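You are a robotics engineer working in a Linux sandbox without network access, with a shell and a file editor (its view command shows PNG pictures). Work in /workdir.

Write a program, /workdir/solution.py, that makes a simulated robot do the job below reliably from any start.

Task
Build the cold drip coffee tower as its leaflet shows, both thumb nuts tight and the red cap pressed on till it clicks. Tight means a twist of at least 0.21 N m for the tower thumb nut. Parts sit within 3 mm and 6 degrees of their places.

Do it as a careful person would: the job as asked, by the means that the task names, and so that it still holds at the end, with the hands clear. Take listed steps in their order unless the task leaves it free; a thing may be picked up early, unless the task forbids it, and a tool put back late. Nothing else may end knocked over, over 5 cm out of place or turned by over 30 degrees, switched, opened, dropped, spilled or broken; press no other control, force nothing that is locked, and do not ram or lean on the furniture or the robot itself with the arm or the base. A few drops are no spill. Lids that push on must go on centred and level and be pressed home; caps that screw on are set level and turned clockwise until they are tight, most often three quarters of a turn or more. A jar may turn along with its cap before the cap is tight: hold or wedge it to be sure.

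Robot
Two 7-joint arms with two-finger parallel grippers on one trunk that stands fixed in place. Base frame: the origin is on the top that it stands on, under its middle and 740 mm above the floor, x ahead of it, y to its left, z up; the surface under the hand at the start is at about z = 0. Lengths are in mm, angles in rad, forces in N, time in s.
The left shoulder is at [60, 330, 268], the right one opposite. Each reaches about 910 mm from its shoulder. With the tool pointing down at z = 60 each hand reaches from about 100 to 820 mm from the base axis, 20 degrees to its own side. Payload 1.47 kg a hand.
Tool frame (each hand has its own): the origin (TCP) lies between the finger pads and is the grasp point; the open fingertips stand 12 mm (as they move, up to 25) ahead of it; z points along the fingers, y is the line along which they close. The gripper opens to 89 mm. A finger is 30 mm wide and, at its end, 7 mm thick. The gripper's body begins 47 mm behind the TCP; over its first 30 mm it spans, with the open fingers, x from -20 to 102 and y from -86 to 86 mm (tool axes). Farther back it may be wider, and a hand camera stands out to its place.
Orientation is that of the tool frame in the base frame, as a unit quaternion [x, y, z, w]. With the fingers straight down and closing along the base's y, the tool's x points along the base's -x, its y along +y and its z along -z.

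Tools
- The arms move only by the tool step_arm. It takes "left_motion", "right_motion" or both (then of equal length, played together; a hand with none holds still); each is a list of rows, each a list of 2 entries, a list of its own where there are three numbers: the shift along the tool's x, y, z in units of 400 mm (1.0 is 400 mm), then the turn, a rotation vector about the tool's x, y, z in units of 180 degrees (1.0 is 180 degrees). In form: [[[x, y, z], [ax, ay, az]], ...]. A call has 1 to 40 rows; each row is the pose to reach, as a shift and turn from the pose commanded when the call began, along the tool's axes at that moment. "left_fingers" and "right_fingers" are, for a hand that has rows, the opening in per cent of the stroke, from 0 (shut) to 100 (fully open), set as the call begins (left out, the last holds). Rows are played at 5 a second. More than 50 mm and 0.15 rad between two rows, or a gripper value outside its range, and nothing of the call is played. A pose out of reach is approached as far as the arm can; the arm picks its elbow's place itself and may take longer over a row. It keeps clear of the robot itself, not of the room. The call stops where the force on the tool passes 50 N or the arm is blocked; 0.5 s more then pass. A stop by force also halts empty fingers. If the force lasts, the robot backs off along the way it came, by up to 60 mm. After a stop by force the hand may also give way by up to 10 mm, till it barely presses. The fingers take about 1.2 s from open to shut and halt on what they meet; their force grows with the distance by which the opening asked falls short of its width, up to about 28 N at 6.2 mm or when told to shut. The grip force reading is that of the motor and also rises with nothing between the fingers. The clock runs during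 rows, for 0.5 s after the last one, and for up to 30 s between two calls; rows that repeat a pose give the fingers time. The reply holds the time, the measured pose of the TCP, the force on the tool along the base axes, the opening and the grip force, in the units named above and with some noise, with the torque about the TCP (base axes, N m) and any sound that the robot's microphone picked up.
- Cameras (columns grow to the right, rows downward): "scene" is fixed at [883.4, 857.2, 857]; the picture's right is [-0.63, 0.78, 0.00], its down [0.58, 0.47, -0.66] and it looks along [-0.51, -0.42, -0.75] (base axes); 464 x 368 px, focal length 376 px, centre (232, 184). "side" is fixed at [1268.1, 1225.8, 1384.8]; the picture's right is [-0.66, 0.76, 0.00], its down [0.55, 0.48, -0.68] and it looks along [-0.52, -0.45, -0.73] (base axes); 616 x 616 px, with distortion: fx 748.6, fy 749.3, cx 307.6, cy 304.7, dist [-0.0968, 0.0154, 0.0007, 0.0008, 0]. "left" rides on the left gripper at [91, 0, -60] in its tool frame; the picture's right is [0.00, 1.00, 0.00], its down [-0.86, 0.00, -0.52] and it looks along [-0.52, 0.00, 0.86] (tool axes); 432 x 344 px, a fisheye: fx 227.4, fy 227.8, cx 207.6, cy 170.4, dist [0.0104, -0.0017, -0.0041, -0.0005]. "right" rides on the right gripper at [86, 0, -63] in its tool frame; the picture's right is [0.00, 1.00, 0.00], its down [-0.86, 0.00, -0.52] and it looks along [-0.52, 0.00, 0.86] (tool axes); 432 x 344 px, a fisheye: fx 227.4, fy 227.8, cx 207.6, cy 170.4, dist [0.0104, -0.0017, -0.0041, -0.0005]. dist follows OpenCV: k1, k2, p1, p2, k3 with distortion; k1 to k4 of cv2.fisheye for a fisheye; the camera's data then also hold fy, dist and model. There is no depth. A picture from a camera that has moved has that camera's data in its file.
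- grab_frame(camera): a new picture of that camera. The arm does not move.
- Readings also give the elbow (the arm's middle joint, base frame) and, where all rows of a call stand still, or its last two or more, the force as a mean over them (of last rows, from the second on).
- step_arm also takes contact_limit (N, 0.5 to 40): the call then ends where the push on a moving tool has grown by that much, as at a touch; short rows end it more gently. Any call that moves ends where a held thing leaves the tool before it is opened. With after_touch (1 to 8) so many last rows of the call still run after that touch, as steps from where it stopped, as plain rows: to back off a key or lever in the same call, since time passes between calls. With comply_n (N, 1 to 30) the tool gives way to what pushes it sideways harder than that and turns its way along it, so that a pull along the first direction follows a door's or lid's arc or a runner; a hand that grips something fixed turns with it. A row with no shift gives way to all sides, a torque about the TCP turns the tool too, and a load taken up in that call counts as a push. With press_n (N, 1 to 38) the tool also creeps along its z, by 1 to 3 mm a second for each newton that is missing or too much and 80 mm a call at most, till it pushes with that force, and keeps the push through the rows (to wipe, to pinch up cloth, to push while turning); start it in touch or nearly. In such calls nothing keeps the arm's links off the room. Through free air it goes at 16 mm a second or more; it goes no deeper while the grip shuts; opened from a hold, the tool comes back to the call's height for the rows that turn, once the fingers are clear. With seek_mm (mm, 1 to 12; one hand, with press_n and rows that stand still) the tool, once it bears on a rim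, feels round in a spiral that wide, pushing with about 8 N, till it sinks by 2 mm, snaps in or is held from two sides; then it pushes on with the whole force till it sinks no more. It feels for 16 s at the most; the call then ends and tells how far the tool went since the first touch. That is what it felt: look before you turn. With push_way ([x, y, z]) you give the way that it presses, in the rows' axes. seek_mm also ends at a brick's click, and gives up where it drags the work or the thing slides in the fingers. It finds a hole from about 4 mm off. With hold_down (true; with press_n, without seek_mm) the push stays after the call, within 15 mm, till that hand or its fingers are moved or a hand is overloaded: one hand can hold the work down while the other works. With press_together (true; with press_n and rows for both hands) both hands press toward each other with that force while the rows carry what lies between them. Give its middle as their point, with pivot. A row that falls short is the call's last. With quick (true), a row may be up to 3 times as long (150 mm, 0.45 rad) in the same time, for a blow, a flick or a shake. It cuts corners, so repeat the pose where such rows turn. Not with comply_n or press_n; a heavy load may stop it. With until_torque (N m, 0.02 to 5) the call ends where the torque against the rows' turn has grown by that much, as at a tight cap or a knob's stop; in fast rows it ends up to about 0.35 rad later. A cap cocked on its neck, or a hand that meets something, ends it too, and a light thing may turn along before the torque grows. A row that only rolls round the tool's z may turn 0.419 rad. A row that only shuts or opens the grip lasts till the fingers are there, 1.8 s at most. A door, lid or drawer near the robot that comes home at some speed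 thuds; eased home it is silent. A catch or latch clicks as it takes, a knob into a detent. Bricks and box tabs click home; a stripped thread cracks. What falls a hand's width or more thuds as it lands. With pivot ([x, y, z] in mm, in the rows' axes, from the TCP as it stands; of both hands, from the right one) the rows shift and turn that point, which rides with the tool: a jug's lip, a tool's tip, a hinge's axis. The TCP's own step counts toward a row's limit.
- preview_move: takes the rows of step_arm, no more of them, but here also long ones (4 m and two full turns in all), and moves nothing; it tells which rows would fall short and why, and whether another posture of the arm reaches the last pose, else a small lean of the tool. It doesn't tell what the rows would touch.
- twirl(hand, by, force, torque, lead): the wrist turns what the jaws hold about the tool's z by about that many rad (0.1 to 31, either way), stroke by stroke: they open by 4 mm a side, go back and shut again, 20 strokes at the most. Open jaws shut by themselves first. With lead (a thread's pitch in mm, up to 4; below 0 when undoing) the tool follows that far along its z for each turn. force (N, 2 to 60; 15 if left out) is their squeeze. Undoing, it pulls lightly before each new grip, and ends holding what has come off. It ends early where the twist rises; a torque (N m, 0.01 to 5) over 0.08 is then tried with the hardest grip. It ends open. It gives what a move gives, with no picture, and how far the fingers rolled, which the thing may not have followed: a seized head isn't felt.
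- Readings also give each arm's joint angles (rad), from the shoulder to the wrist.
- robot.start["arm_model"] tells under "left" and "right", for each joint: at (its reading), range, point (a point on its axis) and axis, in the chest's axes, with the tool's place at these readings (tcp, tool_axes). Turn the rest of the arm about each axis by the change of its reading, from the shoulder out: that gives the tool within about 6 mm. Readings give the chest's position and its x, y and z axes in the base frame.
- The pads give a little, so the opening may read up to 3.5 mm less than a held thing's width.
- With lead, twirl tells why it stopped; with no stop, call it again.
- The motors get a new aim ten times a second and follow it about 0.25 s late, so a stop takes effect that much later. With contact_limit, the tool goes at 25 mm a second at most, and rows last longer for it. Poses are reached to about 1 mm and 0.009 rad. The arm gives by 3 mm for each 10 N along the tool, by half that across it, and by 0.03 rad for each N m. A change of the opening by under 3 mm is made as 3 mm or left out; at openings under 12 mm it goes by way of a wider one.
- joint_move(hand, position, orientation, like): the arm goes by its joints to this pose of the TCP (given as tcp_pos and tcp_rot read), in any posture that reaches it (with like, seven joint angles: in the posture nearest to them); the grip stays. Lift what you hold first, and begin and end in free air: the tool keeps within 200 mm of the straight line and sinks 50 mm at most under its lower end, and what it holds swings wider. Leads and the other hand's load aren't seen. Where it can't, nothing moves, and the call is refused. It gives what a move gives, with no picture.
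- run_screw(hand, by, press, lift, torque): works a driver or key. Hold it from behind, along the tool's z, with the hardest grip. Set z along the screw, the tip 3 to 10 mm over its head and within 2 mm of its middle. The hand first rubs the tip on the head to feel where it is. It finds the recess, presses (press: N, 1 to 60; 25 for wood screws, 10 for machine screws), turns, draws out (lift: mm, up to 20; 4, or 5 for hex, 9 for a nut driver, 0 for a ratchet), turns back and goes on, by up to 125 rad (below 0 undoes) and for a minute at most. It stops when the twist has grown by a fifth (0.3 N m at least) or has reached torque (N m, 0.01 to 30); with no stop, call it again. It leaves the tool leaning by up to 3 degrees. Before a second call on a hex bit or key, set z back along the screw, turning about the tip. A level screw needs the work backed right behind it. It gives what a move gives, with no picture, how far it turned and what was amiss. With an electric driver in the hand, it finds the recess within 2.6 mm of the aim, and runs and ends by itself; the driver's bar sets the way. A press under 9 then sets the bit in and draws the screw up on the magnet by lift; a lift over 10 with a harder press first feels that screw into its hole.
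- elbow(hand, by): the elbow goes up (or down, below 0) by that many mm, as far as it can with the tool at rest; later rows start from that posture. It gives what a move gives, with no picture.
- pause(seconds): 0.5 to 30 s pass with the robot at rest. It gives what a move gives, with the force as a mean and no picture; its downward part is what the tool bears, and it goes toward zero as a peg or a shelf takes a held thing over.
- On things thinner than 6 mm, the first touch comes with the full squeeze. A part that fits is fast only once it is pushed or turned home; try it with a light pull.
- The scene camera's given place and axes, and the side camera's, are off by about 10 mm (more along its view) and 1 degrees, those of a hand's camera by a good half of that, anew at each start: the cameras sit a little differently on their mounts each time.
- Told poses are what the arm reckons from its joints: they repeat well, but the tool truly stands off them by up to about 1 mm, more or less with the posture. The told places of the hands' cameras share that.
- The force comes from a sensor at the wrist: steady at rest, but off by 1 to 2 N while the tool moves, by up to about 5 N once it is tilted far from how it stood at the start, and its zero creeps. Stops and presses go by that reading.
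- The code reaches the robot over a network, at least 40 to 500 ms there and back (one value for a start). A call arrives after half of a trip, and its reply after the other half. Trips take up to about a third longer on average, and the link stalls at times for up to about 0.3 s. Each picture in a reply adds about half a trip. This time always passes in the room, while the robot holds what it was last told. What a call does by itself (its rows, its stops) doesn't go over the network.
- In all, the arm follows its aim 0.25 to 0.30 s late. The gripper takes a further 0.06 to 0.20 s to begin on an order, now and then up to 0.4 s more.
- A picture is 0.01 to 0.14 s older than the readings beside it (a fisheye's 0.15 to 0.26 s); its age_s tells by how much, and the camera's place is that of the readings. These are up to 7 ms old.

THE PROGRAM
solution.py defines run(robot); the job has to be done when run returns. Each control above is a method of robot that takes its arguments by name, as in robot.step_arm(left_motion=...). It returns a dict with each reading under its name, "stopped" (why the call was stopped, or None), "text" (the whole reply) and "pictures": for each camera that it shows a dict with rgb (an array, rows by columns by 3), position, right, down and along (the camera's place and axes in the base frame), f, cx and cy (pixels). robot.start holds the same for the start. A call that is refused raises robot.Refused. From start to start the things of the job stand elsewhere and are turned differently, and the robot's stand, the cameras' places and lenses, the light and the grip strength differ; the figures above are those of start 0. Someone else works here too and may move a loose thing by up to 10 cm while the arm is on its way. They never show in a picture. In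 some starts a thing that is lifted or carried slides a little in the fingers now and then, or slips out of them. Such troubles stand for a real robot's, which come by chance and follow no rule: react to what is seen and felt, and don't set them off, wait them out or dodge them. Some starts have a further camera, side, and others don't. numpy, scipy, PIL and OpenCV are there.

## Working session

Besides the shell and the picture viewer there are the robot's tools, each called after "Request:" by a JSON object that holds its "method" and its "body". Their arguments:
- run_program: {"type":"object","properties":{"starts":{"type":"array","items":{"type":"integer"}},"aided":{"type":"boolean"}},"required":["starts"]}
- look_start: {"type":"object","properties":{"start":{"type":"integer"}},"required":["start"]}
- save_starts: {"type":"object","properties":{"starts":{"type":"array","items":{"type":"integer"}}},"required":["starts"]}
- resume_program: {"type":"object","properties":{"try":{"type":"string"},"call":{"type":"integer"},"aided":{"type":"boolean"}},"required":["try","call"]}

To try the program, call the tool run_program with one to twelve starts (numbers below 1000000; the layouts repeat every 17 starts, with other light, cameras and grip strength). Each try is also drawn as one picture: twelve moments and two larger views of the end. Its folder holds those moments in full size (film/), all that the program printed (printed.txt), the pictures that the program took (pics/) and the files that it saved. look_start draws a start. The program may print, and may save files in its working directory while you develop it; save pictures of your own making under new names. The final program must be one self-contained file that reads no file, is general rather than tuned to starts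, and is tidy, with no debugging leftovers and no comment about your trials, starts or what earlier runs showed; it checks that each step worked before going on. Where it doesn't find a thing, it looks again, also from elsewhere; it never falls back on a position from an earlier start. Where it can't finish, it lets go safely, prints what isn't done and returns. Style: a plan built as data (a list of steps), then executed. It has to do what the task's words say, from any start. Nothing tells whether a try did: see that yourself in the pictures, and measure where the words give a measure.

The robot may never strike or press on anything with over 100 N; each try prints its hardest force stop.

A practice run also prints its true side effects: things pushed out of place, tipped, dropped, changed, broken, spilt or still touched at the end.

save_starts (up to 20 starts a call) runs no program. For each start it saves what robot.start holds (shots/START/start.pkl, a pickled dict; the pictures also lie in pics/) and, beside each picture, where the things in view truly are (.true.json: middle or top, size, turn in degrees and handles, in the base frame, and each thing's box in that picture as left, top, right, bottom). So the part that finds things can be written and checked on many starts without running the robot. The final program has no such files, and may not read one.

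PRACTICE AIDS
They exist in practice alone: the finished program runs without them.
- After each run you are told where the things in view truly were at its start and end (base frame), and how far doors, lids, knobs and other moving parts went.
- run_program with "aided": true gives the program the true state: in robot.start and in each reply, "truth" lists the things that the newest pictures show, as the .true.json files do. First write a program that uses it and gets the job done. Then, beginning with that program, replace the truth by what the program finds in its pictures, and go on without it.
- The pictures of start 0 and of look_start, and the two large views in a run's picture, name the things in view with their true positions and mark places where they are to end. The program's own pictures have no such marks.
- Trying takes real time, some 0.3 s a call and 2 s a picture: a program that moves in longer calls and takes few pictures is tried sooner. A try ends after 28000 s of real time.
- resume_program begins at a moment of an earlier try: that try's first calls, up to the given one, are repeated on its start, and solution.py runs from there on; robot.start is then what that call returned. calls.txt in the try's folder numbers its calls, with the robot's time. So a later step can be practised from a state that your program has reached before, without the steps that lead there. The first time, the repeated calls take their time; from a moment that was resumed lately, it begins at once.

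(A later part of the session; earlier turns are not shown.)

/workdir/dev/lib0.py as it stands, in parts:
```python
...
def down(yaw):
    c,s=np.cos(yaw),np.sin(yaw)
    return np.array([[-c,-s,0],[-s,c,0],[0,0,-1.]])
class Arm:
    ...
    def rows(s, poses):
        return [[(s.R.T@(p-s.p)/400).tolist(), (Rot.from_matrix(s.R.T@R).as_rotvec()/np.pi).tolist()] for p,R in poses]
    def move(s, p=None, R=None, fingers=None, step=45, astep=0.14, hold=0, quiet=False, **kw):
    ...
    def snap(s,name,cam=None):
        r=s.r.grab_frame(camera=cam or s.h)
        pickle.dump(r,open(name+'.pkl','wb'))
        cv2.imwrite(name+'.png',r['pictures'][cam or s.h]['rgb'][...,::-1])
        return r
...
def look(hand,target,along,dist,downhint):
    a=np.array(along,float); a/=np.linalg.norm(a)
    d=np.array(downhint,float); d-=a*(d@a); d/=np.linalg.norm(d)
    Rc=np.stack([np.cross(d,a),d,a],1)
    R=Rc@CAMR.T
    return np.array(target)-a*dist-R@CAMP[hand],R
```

```bash
cd /workdir; ls runs/003_start11 runs/003_start11/*/; head -c 5000 runs/003_start11/printed.txt; cat runs/003_start11/calls.txt | head
python3 - <<'E'
import cv2, numpy as np
d='/workdir/runs/003_start11/'
for j in range(3):
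    ims=[cv2.resize(cv2.imread(d+f'leaf{j}{i}.png')[::-1,::-1][70:280,130:320],None,fx=2.1,fy=2.1,interpolation=cv2.INTER_CUBIC) for i in range(5)]
    if j==0: rows=[]
    rows.append(np.hstack(ims))
cv2.imwrite('/workdir/v/a.png',np.vstack(rows))
E
```

```text
runs/003_start11:
all.pkl
all.png
calls.txt
film
film.png
leaf00.pkl
leaf00.png
leaf01.pkl
leaf01.png
leaf02.pkl
leaf02.png
leaf03.pkl
leaf03.png
leaf04.pkl
leaf04.png
leaf10.pkl
leaf10.png
leaf11.pkl
leaf11.png
leaf12.pkl
leaf12.png
leaf13.pkl
leaf13.png
leaf14.pkl
leaf14.png
leaf20.pkl
leaf20.png
leaf21.pkl
leaf21.png
leaf22.pkl
leaf22.png
leaf23.pkl
leaf23.png
leaf24.pkl
leaf24.png
pics
printed.txt
solution.py

runs/003_start11/film/:
00_0s.png
01_6s.png
02_6s.png
03_13s.png
04_18s.png
05_24s.png
06_24s.png
07_30s.png
08_35s.png
09_41s.png
10_41s.png
11_41s.png

runs/003_start11/pics/:
000_left.json
000_left.png
000_right.json
000_right.png
000_scene.json
000_scene.png
000_side.json
000_side.png
006_left.json
006_left.png
009_left.json
009_left.png
011_left.json
011_left.png
013_left.json
013_left.png
016_left.json
016_left.png
018_left.json
018_left.png
020_left.json
020_left.png
023_left.json
023_left.png
025_left.json
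025_left.png
027_left.json
027_left.png
030_left.json
030_left.png
032_left.json
032_left.png
034_left.json
034_left.png
037_left.json
037_left.png
039_left.json
039_left.png
041_left.json
041_left.png
[ 0.6  -0.66  0.45]
left t 2.8 to [450. 400. 380.] err [ 0.2  0.4 -0.4] aerr [2.8  0.38 0.2 ] F [-0.5, 0.0, -0.2] open 88.8 0.1 q [-0.616, -0.283, 0.363, 1.876, 0.098, 1.532, 1.571] stop None []
time_s: 2.8
left_tcp_pos: [450.2, 400.4, 379.6]
left_tcp_rot: [0.605, 0.796, 0.001, -0.001]
left_contact_force: [-0.5, 0.0, -0.2]
left_moment: [-0.02, -0.08, 0.0]
left_opening: 88.8
left_gripper_force: 0.1
left_joint angles: [-0.616, -0.283, 0.363, 1.876, 0.098, 1.532, 1.571]
left_elbow: [41.9, 295.0, 563.0]
right_tcp_pos: [388.3, 51.5, 278.9]
right_tcp_rot: [0.001, 1.0, 0.001, 0.002]
right_contact_force: [0.0, 0.0, -0.1]
right_moment: [0.01, 0.01, 0.0]
right_opening: 88.8
right_gripper_force: 0.1
right_joint angles: [0.782, 0.084, 0.084, 1.796, -0.009, 1.258, -2.272]
right_elbow: [110.9, -273.1, 556.0]
left joints allow a turn about the tool's z of: [4.712, -1.571]
chest position: [0.1, -0.0, 267.9]
chest axes: [[1.0, 0.0, 0.0], [0.0, 1.0, 0.0], [0.0, 0.0, 1.0]]
left t 5.5 to [500. 420. 380.] err [-0.3 -0.2  0.2] aerr [1.93 0.54 3.19] F [0.0, 0.0, -0.1] open 88.8 0.1 q [-0.489, -0.089, 0.269, 1.7, 0.023, 1.527, 0.323] stop None []
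left t 8.3 to [520. 450. 380.] err [-0.2  0.4 -0.3] aerr [ 0.81  1.83 -0.28] F [-0.1, -0.7, -0.1] open 88.8 0.0 q [-0.459, 0.007, 0.204, 1.597, -0.002, 1.538, -1.094] stop None []
left t 10.2 to [561.7  530.84 257.86] err [-0.5  -0.14 -0.06] aerr [-0.39 -1.25 -2.26] F [-0.2, -0.3, -0.1] open 88.8 0.1 q [-0.349, 0.457, 0.237, 1.393, -0.552, 1.642, -0.901] stop None []
taken
{'stopped': None, 'taken': '', 'truth': [{'name': 'drip tower base', 'centre': [281.0, 324.0, 106.0], 'size': [202.0, 112.0, 212.0], 'yaw': -133.0, 'tilt': 0, 'foot_top_z': [0.0, 212.0]}, {'name': 'amber carafe', 'centre': [388.0, 48.0, 33.0], 'size': [58.0, 58.0, 66.0], 'yaw': 10.0, 'tilt': 0, 'foot_top_z': [0.0, 66.0]}, {'name': 'tower shelf', 'centre': [140.0, 140.0, 6.0], 'size': [168.0, 74.0, 12.0], 'yaw': -121.0, 'tilt': 0, 'foot_top_z': [0.0, 12.0]}, {'name': 'white filter cup', 'centre': [234.0, 45.0, 27.0], 'size': [58.0, 58.0, 54.0], 'yaw': -166.0, 'tilt': 0, 'foot_top_z': [0.0, 54.0]}, {'name': 'stemmed sieve', 'centre': [319.0, -58.0, 32.0], 'size': [40.0, 40.0, 64.0], 'yaw': -29.0, 'tilt': 0, 'foot_top_z': [0.0, 64.0]}, {'name': 'black drip spreader', 'centre': [170.0, -127.0, 8.0], 'size': [52.0, 52.0, 15.0], 'yaw': 60.0, 'tilt': 0, 'foot_top_z': [0.0, 15.0]}, {'name': 'brass post sleeve', 'centre': [418.0, 221.0, 33.0], 'size': [22.0, 22.0, 66.0], 'yaw': 47.0, 'tilt': 0, 'foot_top_z': [0.0, 66.0]}, {'name': 'brass post sleeve', 'centre': [598.0, 167.0, 33.0], 'size': [22.0, 22.0, 66.0], 'yaw': -44.0, 'tilt': 0, 'foot_top_z': [0.0, 66.0]}, {'name': 'tower shelf', 'centre': [556.0, 310.0, 6.0], 'size': [168.0, 74.0, 12.0], 'yaw': -131.0, 'tilt': 0, 'foot_top_z': [0.0, 12.0]}, {'name': 'clear water jar', 'centre': [693.0, 409.0, 34.0], 'size': [58.0, 58.0, 68.0], 'yaw': 86.0, 'tilt': 0, 'foot_top_z':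 [0.0, 68.0]}, {'name': 'drip valve', 'centre': [717.0, 327.0, 44.0], 'size': [28.0, 28.0, 88.0], 'yaw': -105.0, 'tilt': 0, 'foot_top_z': [0.0, 88.0]}, {'name': 'wooden jar lid', 'centre': [579.0, 490.0, 8.0], 'size': [58.0, 58.0, 16.0], 'yaw': 107.0, 'tilt': 0, 'foot_top_z': [0.0, 16.0]}, {'name': 'tower thumb nut', 'centre': [402.0, 275.0, 8.0], 'size': [30.0, 30.0, 15.0], 'yaw': -114.0, 'tilt': 0, 'foot_top_z': [0.0, 15.0]}, {'name': 'tower thumb nut', 'centre': [517.0, 69.0, 8.0], 'size': [30.0, 30.0, 15.0], 'yaw': 77.0, 'tilt': 0, 'foot_top_z': [0.0, 15.0]}, {'name': 'red valve cap', 'centre': [686.0, 279.0, 8.0], 'size': [22.0, 22.0, 16.0], 'yaw': -99.0, 'tilt': 0, 'foot_top_z': [0.0, 16.0]}, {'name': 'cold drip tower leaflet', 'centre': [449.0, 656.0, 133.0], 'size': [420.0, 193.0, 265.0], 'yaw': 42.0, 'tilt': 0, 'foot_top_z': [0.0, 265.0]}]}
left t 12.9 to [336.6  541.72 249.95] err [ 0.    0.08 -0.25] aerr [-1.17 -3.01 -2.49] F [0.0, -0.8, -0.1] open 88.8 0.0 q [-0.478, -0.293, 0.138, 2.323, -0.482, 1.358, -1.026] stop None []
left t 14.7 to [396.05 595.25 249.95] err [0.25 0.35 0.35] aerr [-1.17 -3.01 -2.49] F [-0.1, -0.6, -0.1] open 88.8 0.0 q [-0.508, -0.04, 0.108, 2.072, -0.532, 1.342, -1.056] stop None []
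left t 16.6 to [455.5  648.78 249.95] err [-0.2   0.32  0.15] aerr [-3.15 -2.73 -1.2 ] F [-0.3, -0.4, -0.3] open 88.8 0.1 q [-0.52, 0.211, 0.082, 1.772, -0.557, 1.372, -1.107] stop None []
left t 18.5 to [514.95 702.31 249.95] err [-0.45 -0.11 -0.35] aerr [-1.17 -3.01 -2.49] F [0.0, -0.5, 0.0] open 88.8 0.1 q [-0.52, 0.485, 0.056, 1.391, -0.564, 1.449, -1.185] stop None []
left t 20.4 to [574.4  755.84 249.95] err [-0.2  -0.24 -0.15] aerr [-1.17 -3.01 -2.49] F [-0.2, -0.6, -0.1] open 88.8 0.1 q [-0.503, 0.913, 0.017, 0.7, -0.553, 1.66, -1.344] stop None []
left t 22.2 to [600.23 727.16 174.21] err [-0.23 -0.56 -0.51] aerr [-0.39 -1.25 -2.26] F [-0.1, -0.5, -0.2] open 88.8 0.1 q [-0.461, 0.951, 0.026, 0.838, -0.55, 1.534, -1.211] stop None []
left t 24.1 to [540.77 673.63 174.21] err [-0.07 -0.63  01 2.8 s step_arm
2 5.5 s step_arm
3 8.3 s step_arm
4 10.2 s step_arm
5 10.4 s grab_frame
6 12.9 s step_arm
7 13.1 s grab_frame
8 14.7 s step_arm
9 14.9 s grab_frame
10 16.6 s step_arm
```

View /workdir/v/a.png

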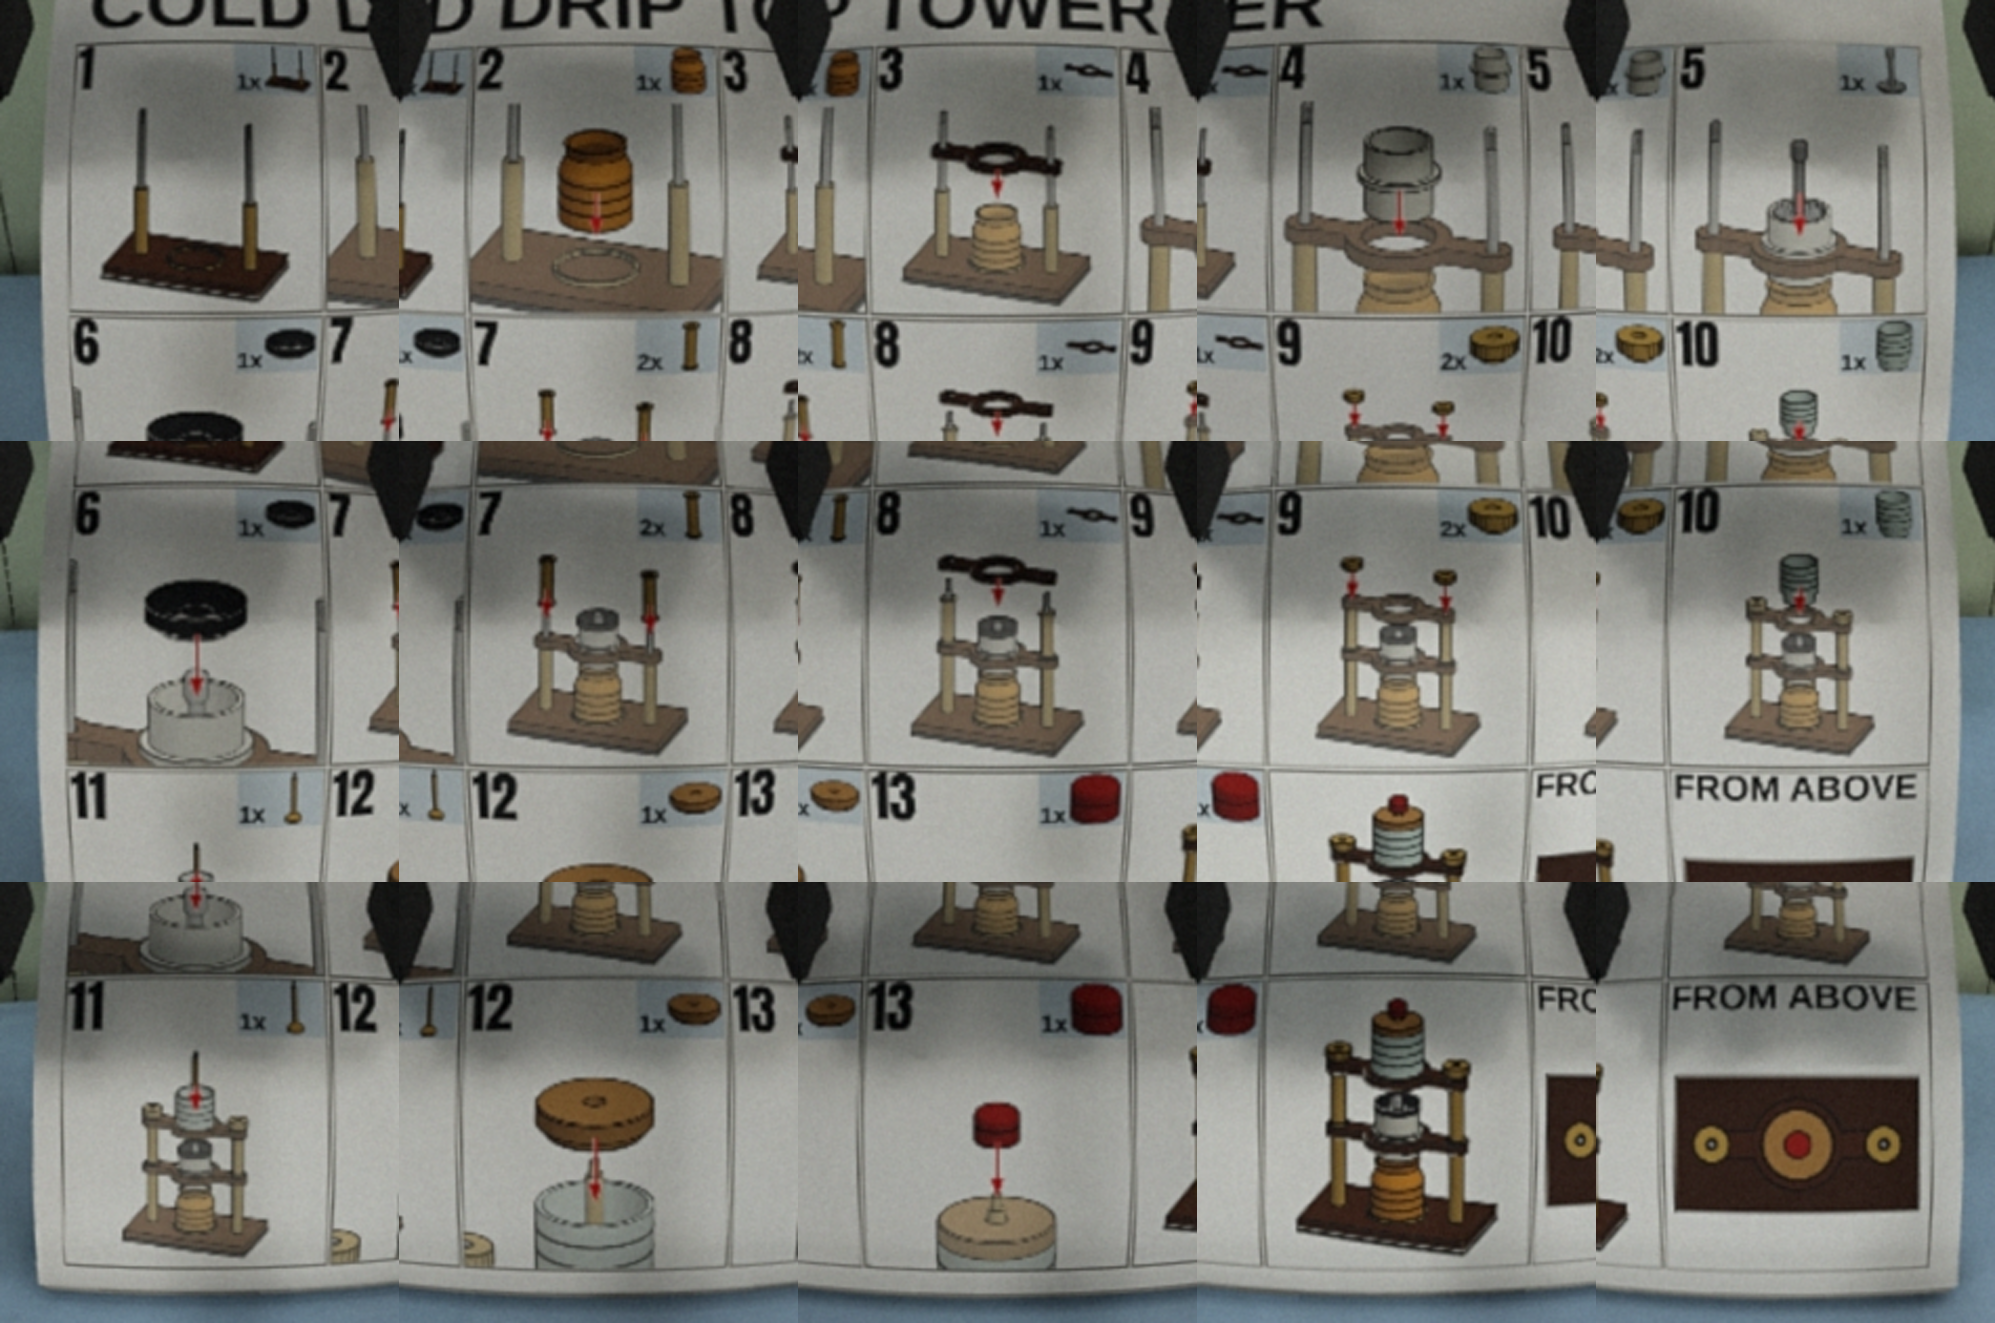

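View /workdir/runs/003_start11/film.png

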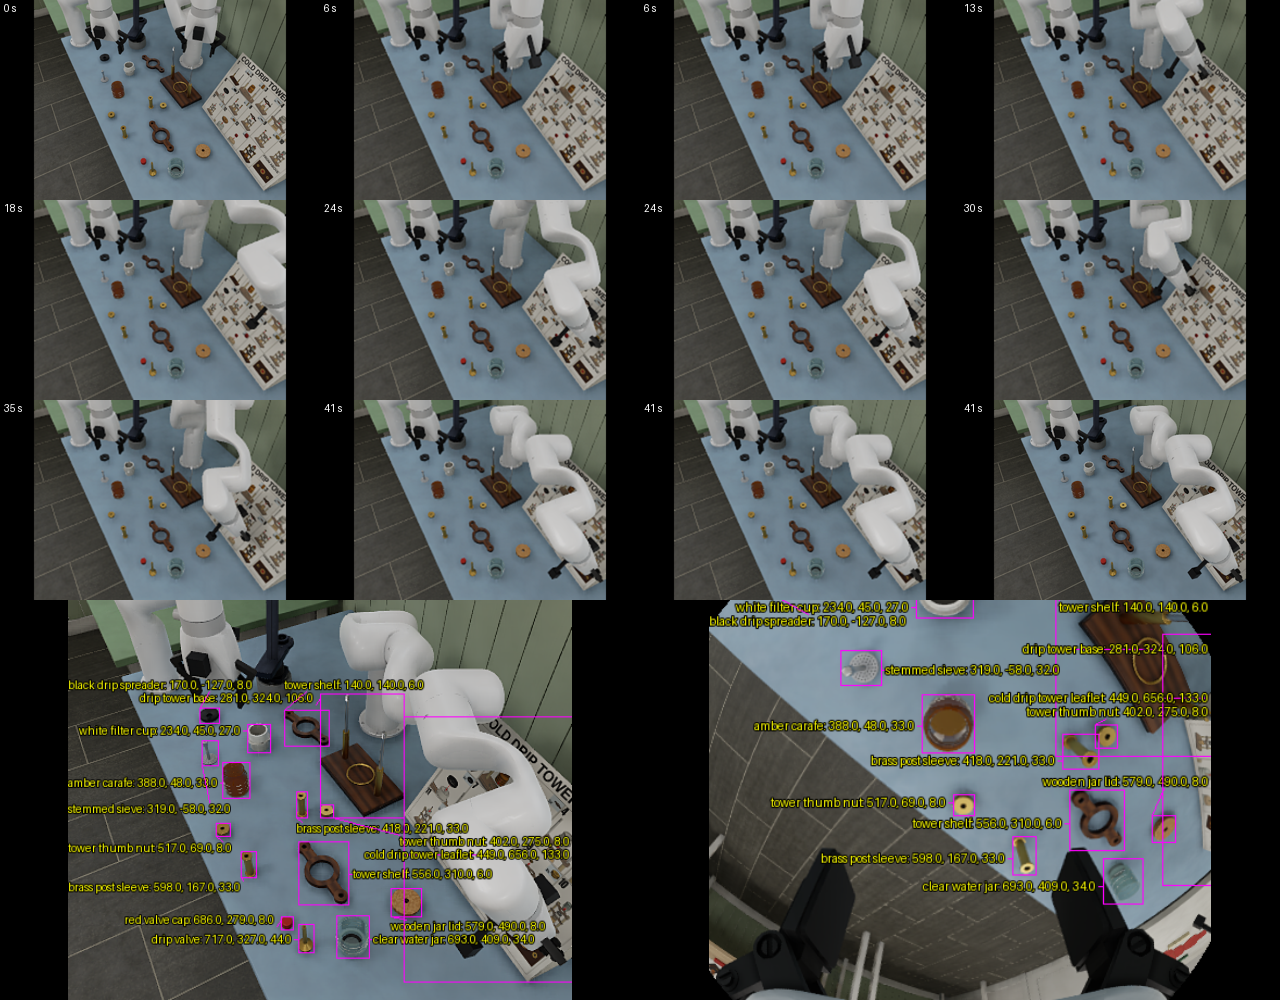

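```bash
cd /workdir; cat dev/lib0.py - > solution.py <<'E'
def run(robot):
    L=Arm(robot,'left'); Rr=Arm(robot,'right')
    p,R=look('right',[560,30,340],[1,0,0],260,[0,0,1]); Rr.move(p,R)
    L.move([480,330,340],down(-0.8))
    L.move([560,200,300],down(-1.57))
    L.move([560,30,290],down(-1.57),hold=2)
    Rr.snap('h_y90_100')
    L.move(fingers=0,hold=8); Rr.snap('h_y90_0')
    L.move(R=down(-3.14159),hold=2); Rr.snap('h_y180_0'); L.snap('own_0')
    for f in (15,28,40,70,85,100):
        L.move(fingers=f,hold=6); Rr.snap(f'h_y180_{f}'); L.snap(f'own_{f}')
    L.move(R=down(-3.93),hold=2); Rr.snap('h_y225_100')
    L.move(R=down(-4.71),hold=2); Rr.snap('h_y270_100')
    L.move([560,30,200],hold=2); Rr.snap('h_y270_100_low')
    L.move(R=down(-3.14159),hold=2); Rr.snap('h_y180_100_low')
    L.move([560,30,290],down(-1.57))
    L.move([560,30,290],down(0),hold=2); Rr.snap('h_y0_100')
    L.move([560,30,460],down(0),hold=2); Rr.snap('h_y0_100_high')
    Rr.snap('scene','scene'); Rr.snap('side','side')
    print(robot.preview_move(left_motion=L.rows([(np.array([700,0,100.]),down(0)),(np.array([800,0,100.]),down(0)),(np.array([150,330,100.]),down(0))])))
    print(robot.preview_move(left_motion=L.rows([(np.array([500,0,100.]),down(0))])))
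E
```

```text
(no output)
```

Request:
{"method": "run_program", "body": {"starts": [11]}}

```text
start 11: the program ran to its end; ended at 58 s after 45 calls; force stops 0; side effects: none; picture: runs/004_start11/film.png
truly, at the start (base frame, mm): drip tower base middle [281.0, 324.0, 106.0], turned -133.0 degrees; amber carafe middle [388.0, 48.0, 33.0], turned 10.0 degrees; tower shelf middle [140.0, 140.0, 6.0], turned -121.0 degrees; white filter cup middle [234.0, 45.0, 27.0], turned -166.0 degrees; stemmed sieve middle [319.0, -58.0, 32.0], turned -29.0 degrees; black drip spreader middle [170.0, -127.0, 8.0], turned 60.0 degrees; brass post sleeve middle [418.0, 221.0, 33.0], turned 47.0 degrees; brass post sleeve middle [598.0, 167.0, 33.0], turned -44.0 degrees; tower shelf middle [556.0, 310.0, 6.0], turned -131.0 degrees; clear water jar middle [693.0, 409.0, 34.0], turned 86.0 degrees; drip valve middle [717.0, 327.0, 44.0], turned -105.0 degrees; wooden jar lid middle [579.0, 490.0, 8.0], turned 107.0 degrees; tower thumb nut middle [402.0, 275.0, 8.0], turned -114.0 degrees; tower thumb nut middle [517.0, 69.0, 8.0], turned 77.0 degrees; red valve cap middle [686.0, 279.0, 8.0], turned -99.0 degrees; cold drip tower leaflet middle [449.0, 656.0, 133.0], turned 42.0 degrees
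truly, at the end (base frame, mm): drip tower base middle [281.0, 324.0, 106.0], turned -133.0 degrees; amber carafe middle [388.0, 48.0, 33.0], turned 10.0 degrees; tower shelf middle [140.0, 140.0, 6.0], turned -121.0 degrees; white filter cup middle [234.0, 45.0, 27.0], turned -166.0 degrees; stemmed sieve middle [319.0, -58.0, 32.0], turned -29.0 degrees; black drip spreader middle [170.0, -127.0, 8.0], turned 60.0 degrees; brass post sleeve middle [418.0, 221.0, 33.0], turned 47.0 degrees; brass post sleeve middle [598.0, 167.0, 33.0], turned -44.0 degrees; tower shelf middle [556.0, 310.0, 6.0], turned -131.0 degrees; clear water jar middle [693.0, 409.0, 34.0], turned 86.0 degrees; drip valve middle [717.0, 327.0, 44.0], turned -105.0 degrees; wooden jar lid middle [579.0, 490.0, 8.0], turned 107.0 degrees; tower thumb nut middle [402.0, 275.0, 8.0], turned -114.0 degrees; tower thumb nut middle [517.0, 69.0, 8.0], turned 77.0 degrees; red valve cap middle [686.0, 279.0, 8.0], turned -99.0 degrees
4 to [560.  30. 290.] err [-0.3  0.1  0.3] aerr [ 0. -2. -0.] F [0.0, -0.3, 0.0] open 62.0 0.1 q [-0.208, 0.607, 1.103, 1.351, -0.538, 1.497, 0.855] stop None []
left t 33.6 to [560.  30. 290.] err [-0.2  0.1  0.2] aerr [ 0. -2. -0.] F [0.0, -0.4, -0.2] open 75.9 0.1 q [-0.208, 0.607, 1.103, 1.351, -0.538, 1.497, 0.855] stop None []
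left t 36.8 to [560.  30. 290.] err [-0.3  0.1  0.2] aerr [ 0. -2. -0.] F [0.0, -0.3, -0.1] open 88.8 0.0 q [-0.208, 0.607, 1.103, 1.351, -0.538, 1.497, 0.855] stop None []
left t 39.9 to [560.  30. 290.] err [-0.1 -0.1  0.6] aerr [-3.38 -2.92  2.52] F [0.0, -0.2, -0.2] open 88.8 0.0 q [-0.258, 0.682, 1.232, 1.342, -0.637, 1.539, 0.122] stop None []
left t 42.5 to [560.  30. 290.] err [0.  0.4 0.3] aerr [-2.83 -0.    3.27] F [-0.3, -0.2, 0.0] open 88.8 0.1 q [-0.297, 0.785, 1.379, 1.33, -0.768, 1.607, -0.597] stop None []
left t 44.4 to [560.  30. 200.] err [ 0.2 -0.3  0.3] aerr [-1.41 -1.42  4.68] F [-0.2, -0.3, 0.0] open 88.8 0.1 q [-0.358, 0.86, 1.335, 1.539, -0.843, 1.412, -0.532] stop None []
left t 48.3 to [560.  30. 200.] err [ 0.1 -0.3  0.3] aerr [ 2.  2. -2.] F [0.0, -0.1, -0.1] open 88.8 0.1 q [-0.257, 0.67, 1.082, 1.557, -0.607, 1.288, 0.909] stop None []
left t 51.7 to [560.  30. 290.] err [ 0.3  0.6 -0.4] aerr [-2.83 -0.    0.62] F [0.1, -0.1, -0.3] open 88.8 0.1 q [-0.07, 0.496, 0.843, 1.365, -0.365, 1.44, 2.33] stop None []
left t 54.9 to [560.  30. 290.] err [ 0.  -0.3  0.3] aerr [   4.01   -2.01 -301.04] F [0.0, -0.2, 0.0] open 88.8 0.1 q [1.293, 0.614, -1.112, 1.346, 0.541, 1.503, 3.065] stop None []
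left t 56.5 to [560.  30. 460.] err [ -0.1   0.6 -53.4] aerr [   0.     -2.01 -301.04] F [-0.4, -0.1, -0.1] open 88.8 0.0 q [1.035, 0.803, -1.381, 0.737, 0.894, 2.005, 3.06] stop None []
{'stopped': None, 'text': 'left hand would fall short: row 1, 2, 3 (row 1: the arm would meet the other arm; short by 387.0 mm and 0.0 rad; another posture of the arm reaches the last pose)', 'left hand would fall short': 'row 1, 2, 3 (row 1: the arm would meet the other arm; short by 387.0 mm and 0.0 rad; another posture of the arm reaches the last pose)', 'pictures': {}}
{'stopped': None, 'text': 'left hand would fall short: row 1 (row 1: the arm would meet the other arm; short by 366.0 mm and 0.0 rad; another posture of the arm reaches the last pose)', 'left hand would fall short': 'row 1 (row 1: the arm would meet the other arm; short by 366.0 mm and 0.0 rad; another posture of the arm reaches the last pose)', 'pictures': {}}
```

```bash
cd /workdir; cat runs/004_start11/printed.txt | cut -c1-230 | head -14; cat > dev/mont.py <<'E'
import cv2, numpy as np, sys
def mont(files, out='/workdir/v/a.png', cols=4, s=1.0, flip=False, crop=None, gamma=1.0):
    ims=[]
    for f in files:
        im=cv2.imread(f) if isinstance(f,str) else f
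        if flip: im=im[::-1,::-1]
        if crop: im=im[crop[1]:crop[3],crop[0]:crop[2]]
        if gamma!=1: im=(255*(im/255.)**gamma).astype(np.uint8)
        im=cv2.resize(im,None,fx=s,fy=s,interpolation=cv2.INTER_CUBIC)
        if isinstance(f,str): cv2.putText(im,f.split('/')[-1][:-4],(4,14),0,0.5,(0,255,255),1)
        ims.append(im)
    h=max(i.shape[0] for i in ims); w=max(i.shape[1] for i in ims)
    ims=[np.pad(i,((0,h-i.shape[0]),(0,w-i.shape[1]),(0,0))) for i in ims]
    while len(ims)%cols: ims.append(np.zeros_like(ims[0]))
    cv2.imwrite(out,np.vstack([np.hstack(ims[k:k+cols]) for k in range(0,len(ims),cols)]))
E
python3 - <<'E'
import sys,glob; sys.path.insert(0,'/workdir/dev')
from mont import mont
d='/workdir/runs/004_start11/'
mont([d+n+'.png' for n in 'h_y90_100 h_y90_0 h_y180_0 h_y180_28 h_y180_70 h_y180_100 h_y225_100 h_y270_100 h_y270_100_low h_y180_100_low h_y0_100 h_y0_100_high'.split()],flip=True,s=1.15,gamma=0.7)
mont([d+f'own_{n}.png' for n in (0,15,28,40,70,100)],out='/workdir/v/b.png',cols=3,s=1.2,gamma=0.7)
E
```

```text
right t 2.4 to [398.39  30.   381.04] err [-0.19  0.1   0.26] aerr [-3.71  5.3   2.5 ] F [-2.0, 0.2, -1.3] open 88.8 0.0 q [0.757, -0.314, 0.321, 2.232, -1.038, 0.93, -1.515] stop None []
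left t 4.3 to [480. 330. 340.] err [ 0.2 -0.8  0.4] aerr [ 2.34  5.52 -2.96] F [0.1, -0.3, 0.0] open 88.8 0.1 q [-0.702, -0.244, 0.616, 1.923, 0.14, 1.426, 2.217] stop None []
left t 7.1 to [560. 200. 300.] err [-0.4  0.8 -0.1] aerr [1.41 1.41 4.86] F [0.1, -0.1, 0.0] open 88.8 0.0 q [-0.476, 0.176, 0.803, 1.681, -0.131, 1.342, 1.923] stop None []
left t 9.0 to [560.  30. 290.] err [-0.3  0.5  0. ] aerr [ 0.    0.   -3.63] F [0.0, -0.3, -0.2] open 88.8 0.1 q [-0.059, 0.49, 0.827, 1.363, -0.358, 1.442, 2.323] stop None []
left t 13.9 to [560.  30. 290.] err [-0.2 -0.3  0.3] aerr [ 0.    0.   -3.63] F [-0.1, -0.2, 0.0] open 0.0 21.8 q [-0.058, 0.492, 0.827, 1.36, -0.36, 1.442, 2.325] stop None []
left t 17.8 to [560.  30. 290.] err [-0.3  0.1  0.3] aerr [ 0. -2. -0.] F [0.2, -0.3, 0.1] open 0.0 21.9 q [-0.208, 0.607, 1.103, 1.351, -0.538, 1.497, 0.853] stop None []
left t 20.9 to [560.  30. 290.] err [-0.2  0.1  0.4] aerr [ 0. -2. -0.] F [0.0, -0.3, 0.1] open 12.9 0.2 q [-0.208, 0.607, 1.103, 1.351, -0.538, 1.497, 0.855] stop None []
left t 24.1 to [560.  30. 290.] err [-0.2  0.1  0.3] aerr [ 0. -2. -0.] F [0.0, -0.3, 0.0] open 24.8 0.1 q [-0.208, 0.607, 1.103, 1.351, -0.538, 1.497, 0.855] stop None []
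left t 27.0 to [560.  30. 290.] err [-0.2  0.1  0.3] aerr [ 0. -2. -0.] F [-0.2, -0.2, -0.2] open 36.0 0.2 q [-0.208, 0.607, 1.103, 1.351, -0.538, 1.497, 0.855] stop None []
left t 30.4 to [560.  30. 290.] err [-0.3  0.1  0.3] aerr [ 0. -2. -0.] F [0.0, -0.3, 0.0] open 62.0 0.1 q [-0.208, 0.607, 1.103, 1.351, -0.538, 1.497, 0.855] stop None []
left t 33.6 to [560.  30. 290.] err [-0.2  0.1  0.2] aerr [ 0. -2. -0.] F [0.0, -0.4, -0.2] open 75.9 0.1 q [-0.208, 0.607, 1.103, 1.351, -0.538, 1.497, 0.855] stop None []
left t 36.8 to [560.  30. 290.] err [-0.3  0.1  0.2] aerr [ 0. -2. -0.] F [0.0, -0.3, -0.1] open 88.8 0.0 q [-0.208, 0.607, 1.103, 1.351, -0.538, 1.497, 0.855] stop None []
left t 39.9 to [560.  30. 290.] err [-0.1 -0.1  0.6] aerr [-3.38 -2.92  2.52] F [0.0, -0.2, -0.2] open 88.8 0.0 q [-0.258, 0.682, 1.232, 1.342, -0.637, 1.539, 0.122] stop None []
left t 42.5 to [560.  30. 290.] err [0.  0.4 0.3] aerr [-2.83 -0.    3.27] F [-0.3, -0.2, 0.0] open 88.8 0.1 q [-0.297, 0.785, 1.379, 1.33, -0.768, 1.607, -0.597] stop None []
```

View /workdir/v/a.png

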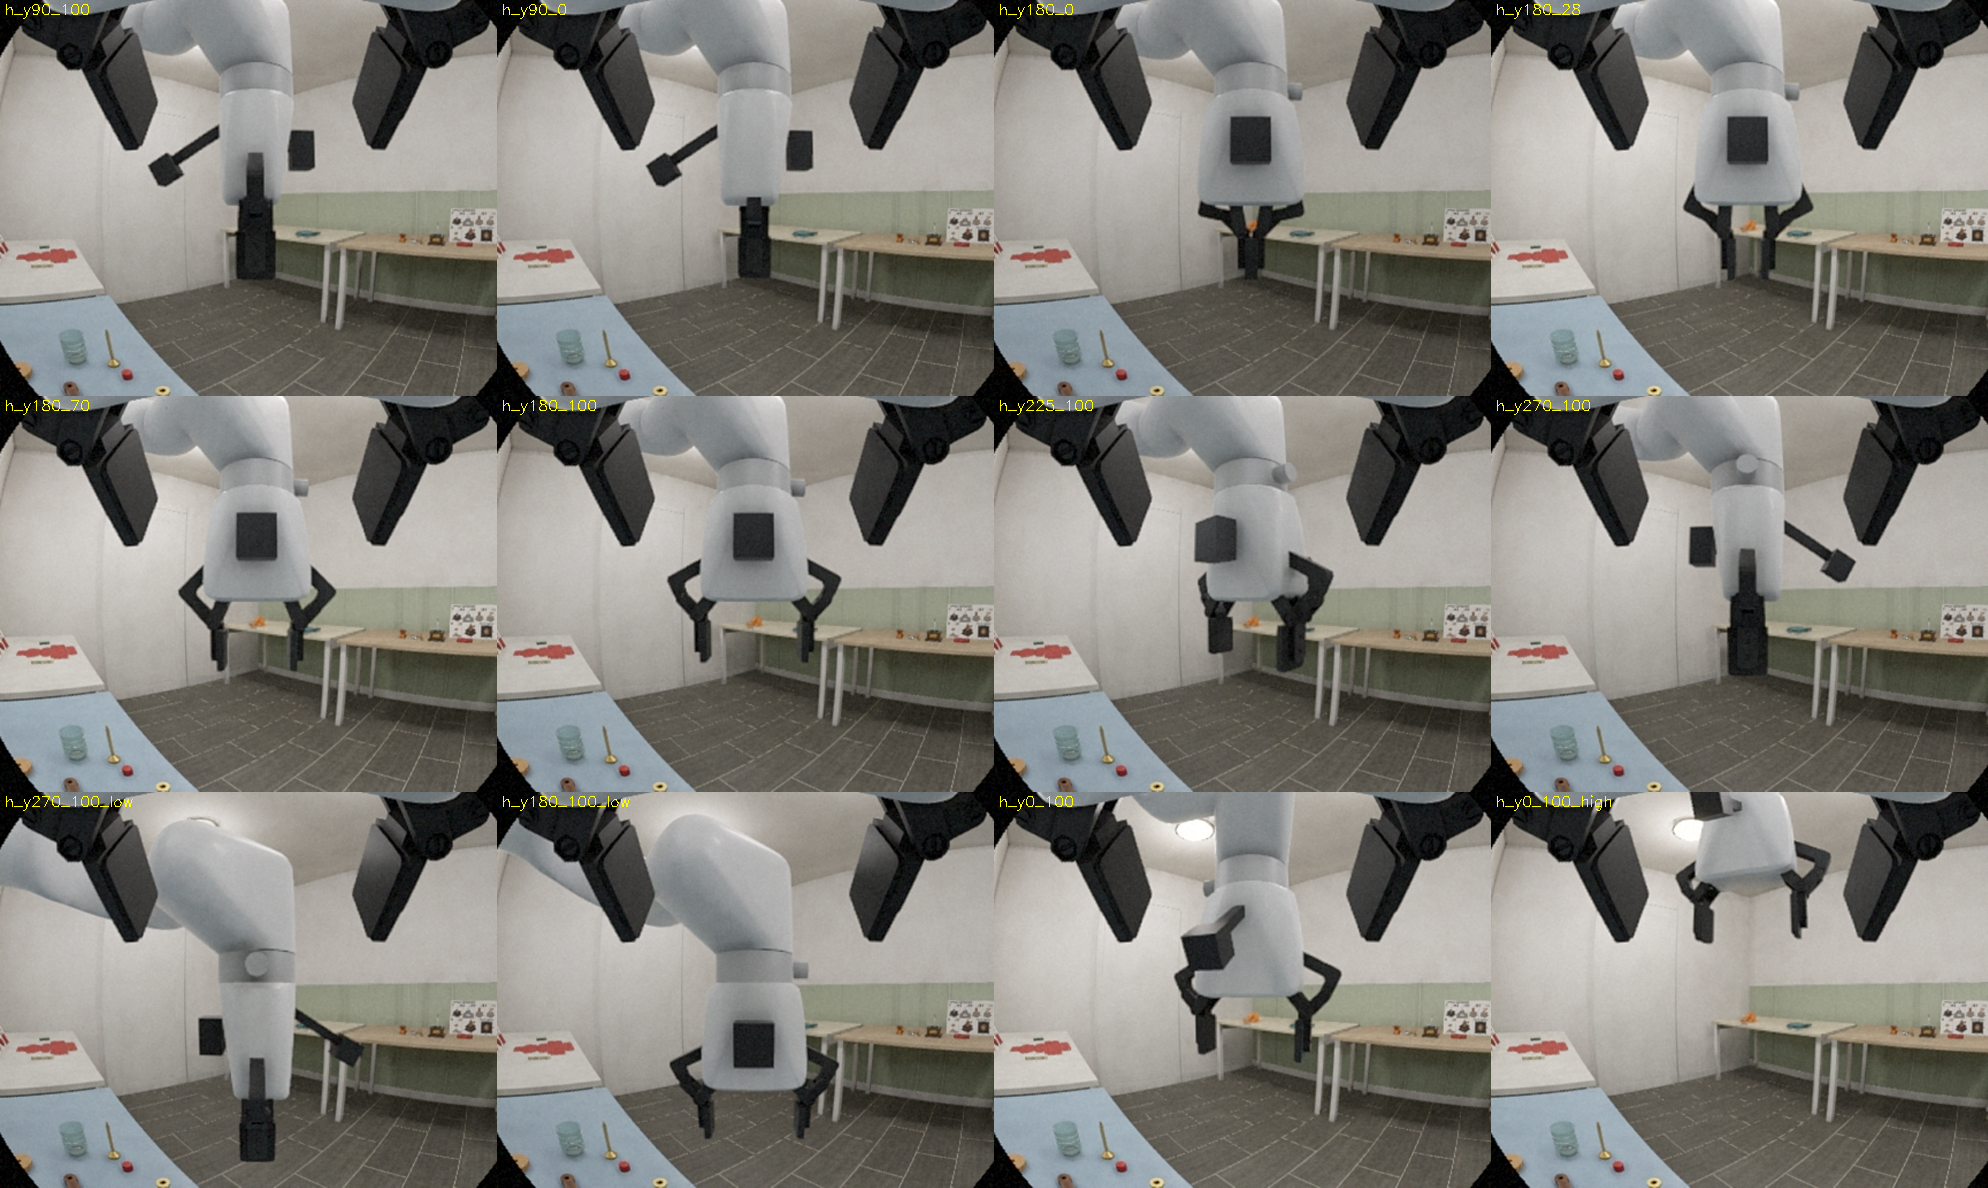

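View /workdir/v/b.png

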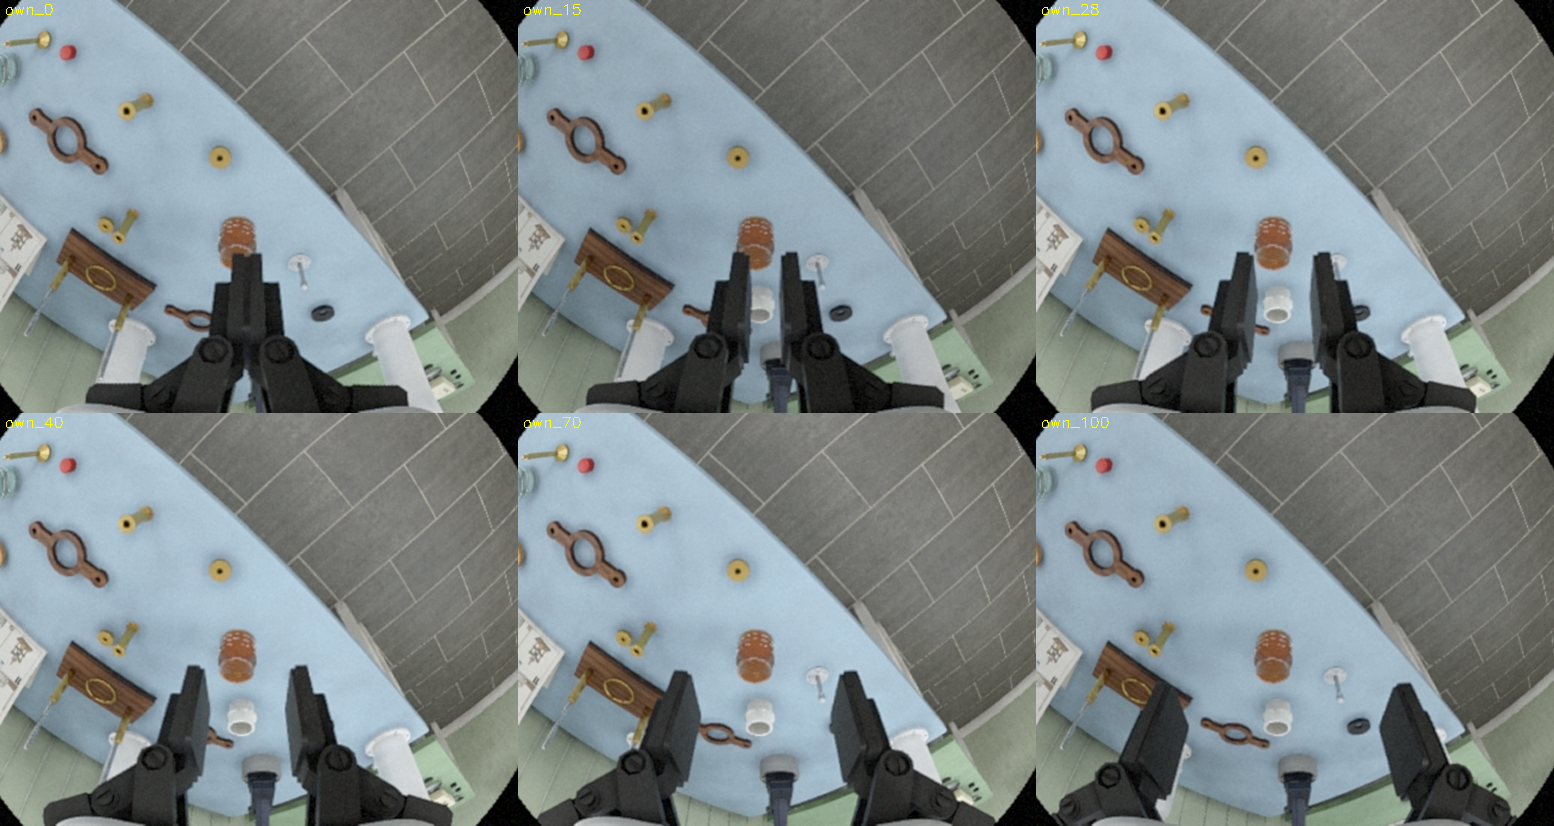

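```bash
cd /workdir; cat > dev/cam0.py <<'E'
import numpy as np, cv2, pickle
def project(c,P,pos=None,Rc=None):
    pos=np.array(c['position']) if pos is None else pos
    Rc=np.stack([c['right'],c['down'],c['along']],1) if Rc is None else Rc
    q=(np.asarray(P,float)-pos)@Rc
    x,y,z=q[...,0],q[...,1],q[...,2]
    if c.get('model')=='fisheye':
        r=np.hypot(x,y)+1e-12; th=np.arctan2(r,z); k=c['dist']; t2=th*th
        d=th*(1+t2*(k[0]+t2*(k[1]+t2*(k[2]+t2*k[3]))))/r
        u,v=x*d,y*d
    else:
        u,v=x/z,y/z
        if 'dist' in c:
            k1,k2,p1,p2,k3=c['dist']; r2=u*u+v*v; d=1+r2*(k1+r2*(k2+r2*k3))
            u,v=u*d+2*p1*u*v+p2*(r2+2*u*u), v*d+p1*(r2+2*v*v)+2*p2*u*v
    return np.stack([c['f']*u+c['cx'],c.get('fy',c['f'])*v+c['cy']],-1)
def rect(c,o,ex,ey,xr,yr,s=4,grid=10,gamma=1):
    xs=np.arange(xr[0]*s,xr[1]*s)/s; ys=np.arange(yr[0]*s,yr[1]*s)/s
    P=np.array(o,float)+xs[None,:,None]*np.array(ex,float)+ys[:,None,None]*np.array(ey,float)
    uv=project(c,P).astype(np.float32)
    im=cv2.remap(np.ascontiguousarray(c['rgb'][...,::-1]),uv[...,0],uv[...,1],cv2.INTER_CUBIC)
    im=(255*(im/255.)**gamma).astype(np.uint8)
    if grid:
        ov=im.copy()
        for x in range(int(np.ceil(xr[0]/grid))*grid,xr[1],grid):
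            cv2.line(ov,(int((x-xr[0])*s),0),(int((x-xr[0])*s),im.shape[0]),(0,255,0) if x%(5*grid) else (0,0,255),1)
        for y in range(int(np.ceil(yr[0]/grid))*grid,yr[1],grid):
            cv2.line(ov,(0,int((y-yr[0])*s)),(im.shape[1],int((y-yr[0])*s)),(0,255,0) if y%(5*grid) else (0,0,255),1)
        im=cv2.addWeighted(im,0.75,ov,0.25,0)
        for x in range(int(np.ceil(xr[0]/grid/2))*grid*2,xr[1],grid*2): cv2.putText(im,str(x),(int((x-xr[0])*s)-8,im.shape[0]-4),0,0.4,(0,0,255),1)
        for y in range(int(np.ceil(yr[0]/grid/2))*grid*2,yr[1],grid*2): cv2.putText(im,str(y),(2,int((y-yr[0])*s)+4),0,0.4,(0,0,255),1)
    return im
def load(f):
    r=pickle.load(open(f,'rb')); return list(r['pictures'].values())[0]
E
python3 - <<'E'
import sys,glob; sys.path.insert(0,'/workdir/dev')
from mont import mont
from cam0 import *
d='/workdir/runs/004_start11/'
ims=[rect(load(d+n+'.pkl'),[560,30,290],[0,-1,0],[0,0,-1],(-110,110),(-170,40),s=3,gamma=0.6) for n in 'h_y90_0 h_y270_100 h_y180_0 h_y180_28 h_y180_70 h_y180_100'.split()]
mont(ims,cols=3)
E
```

```text
(no output)
```

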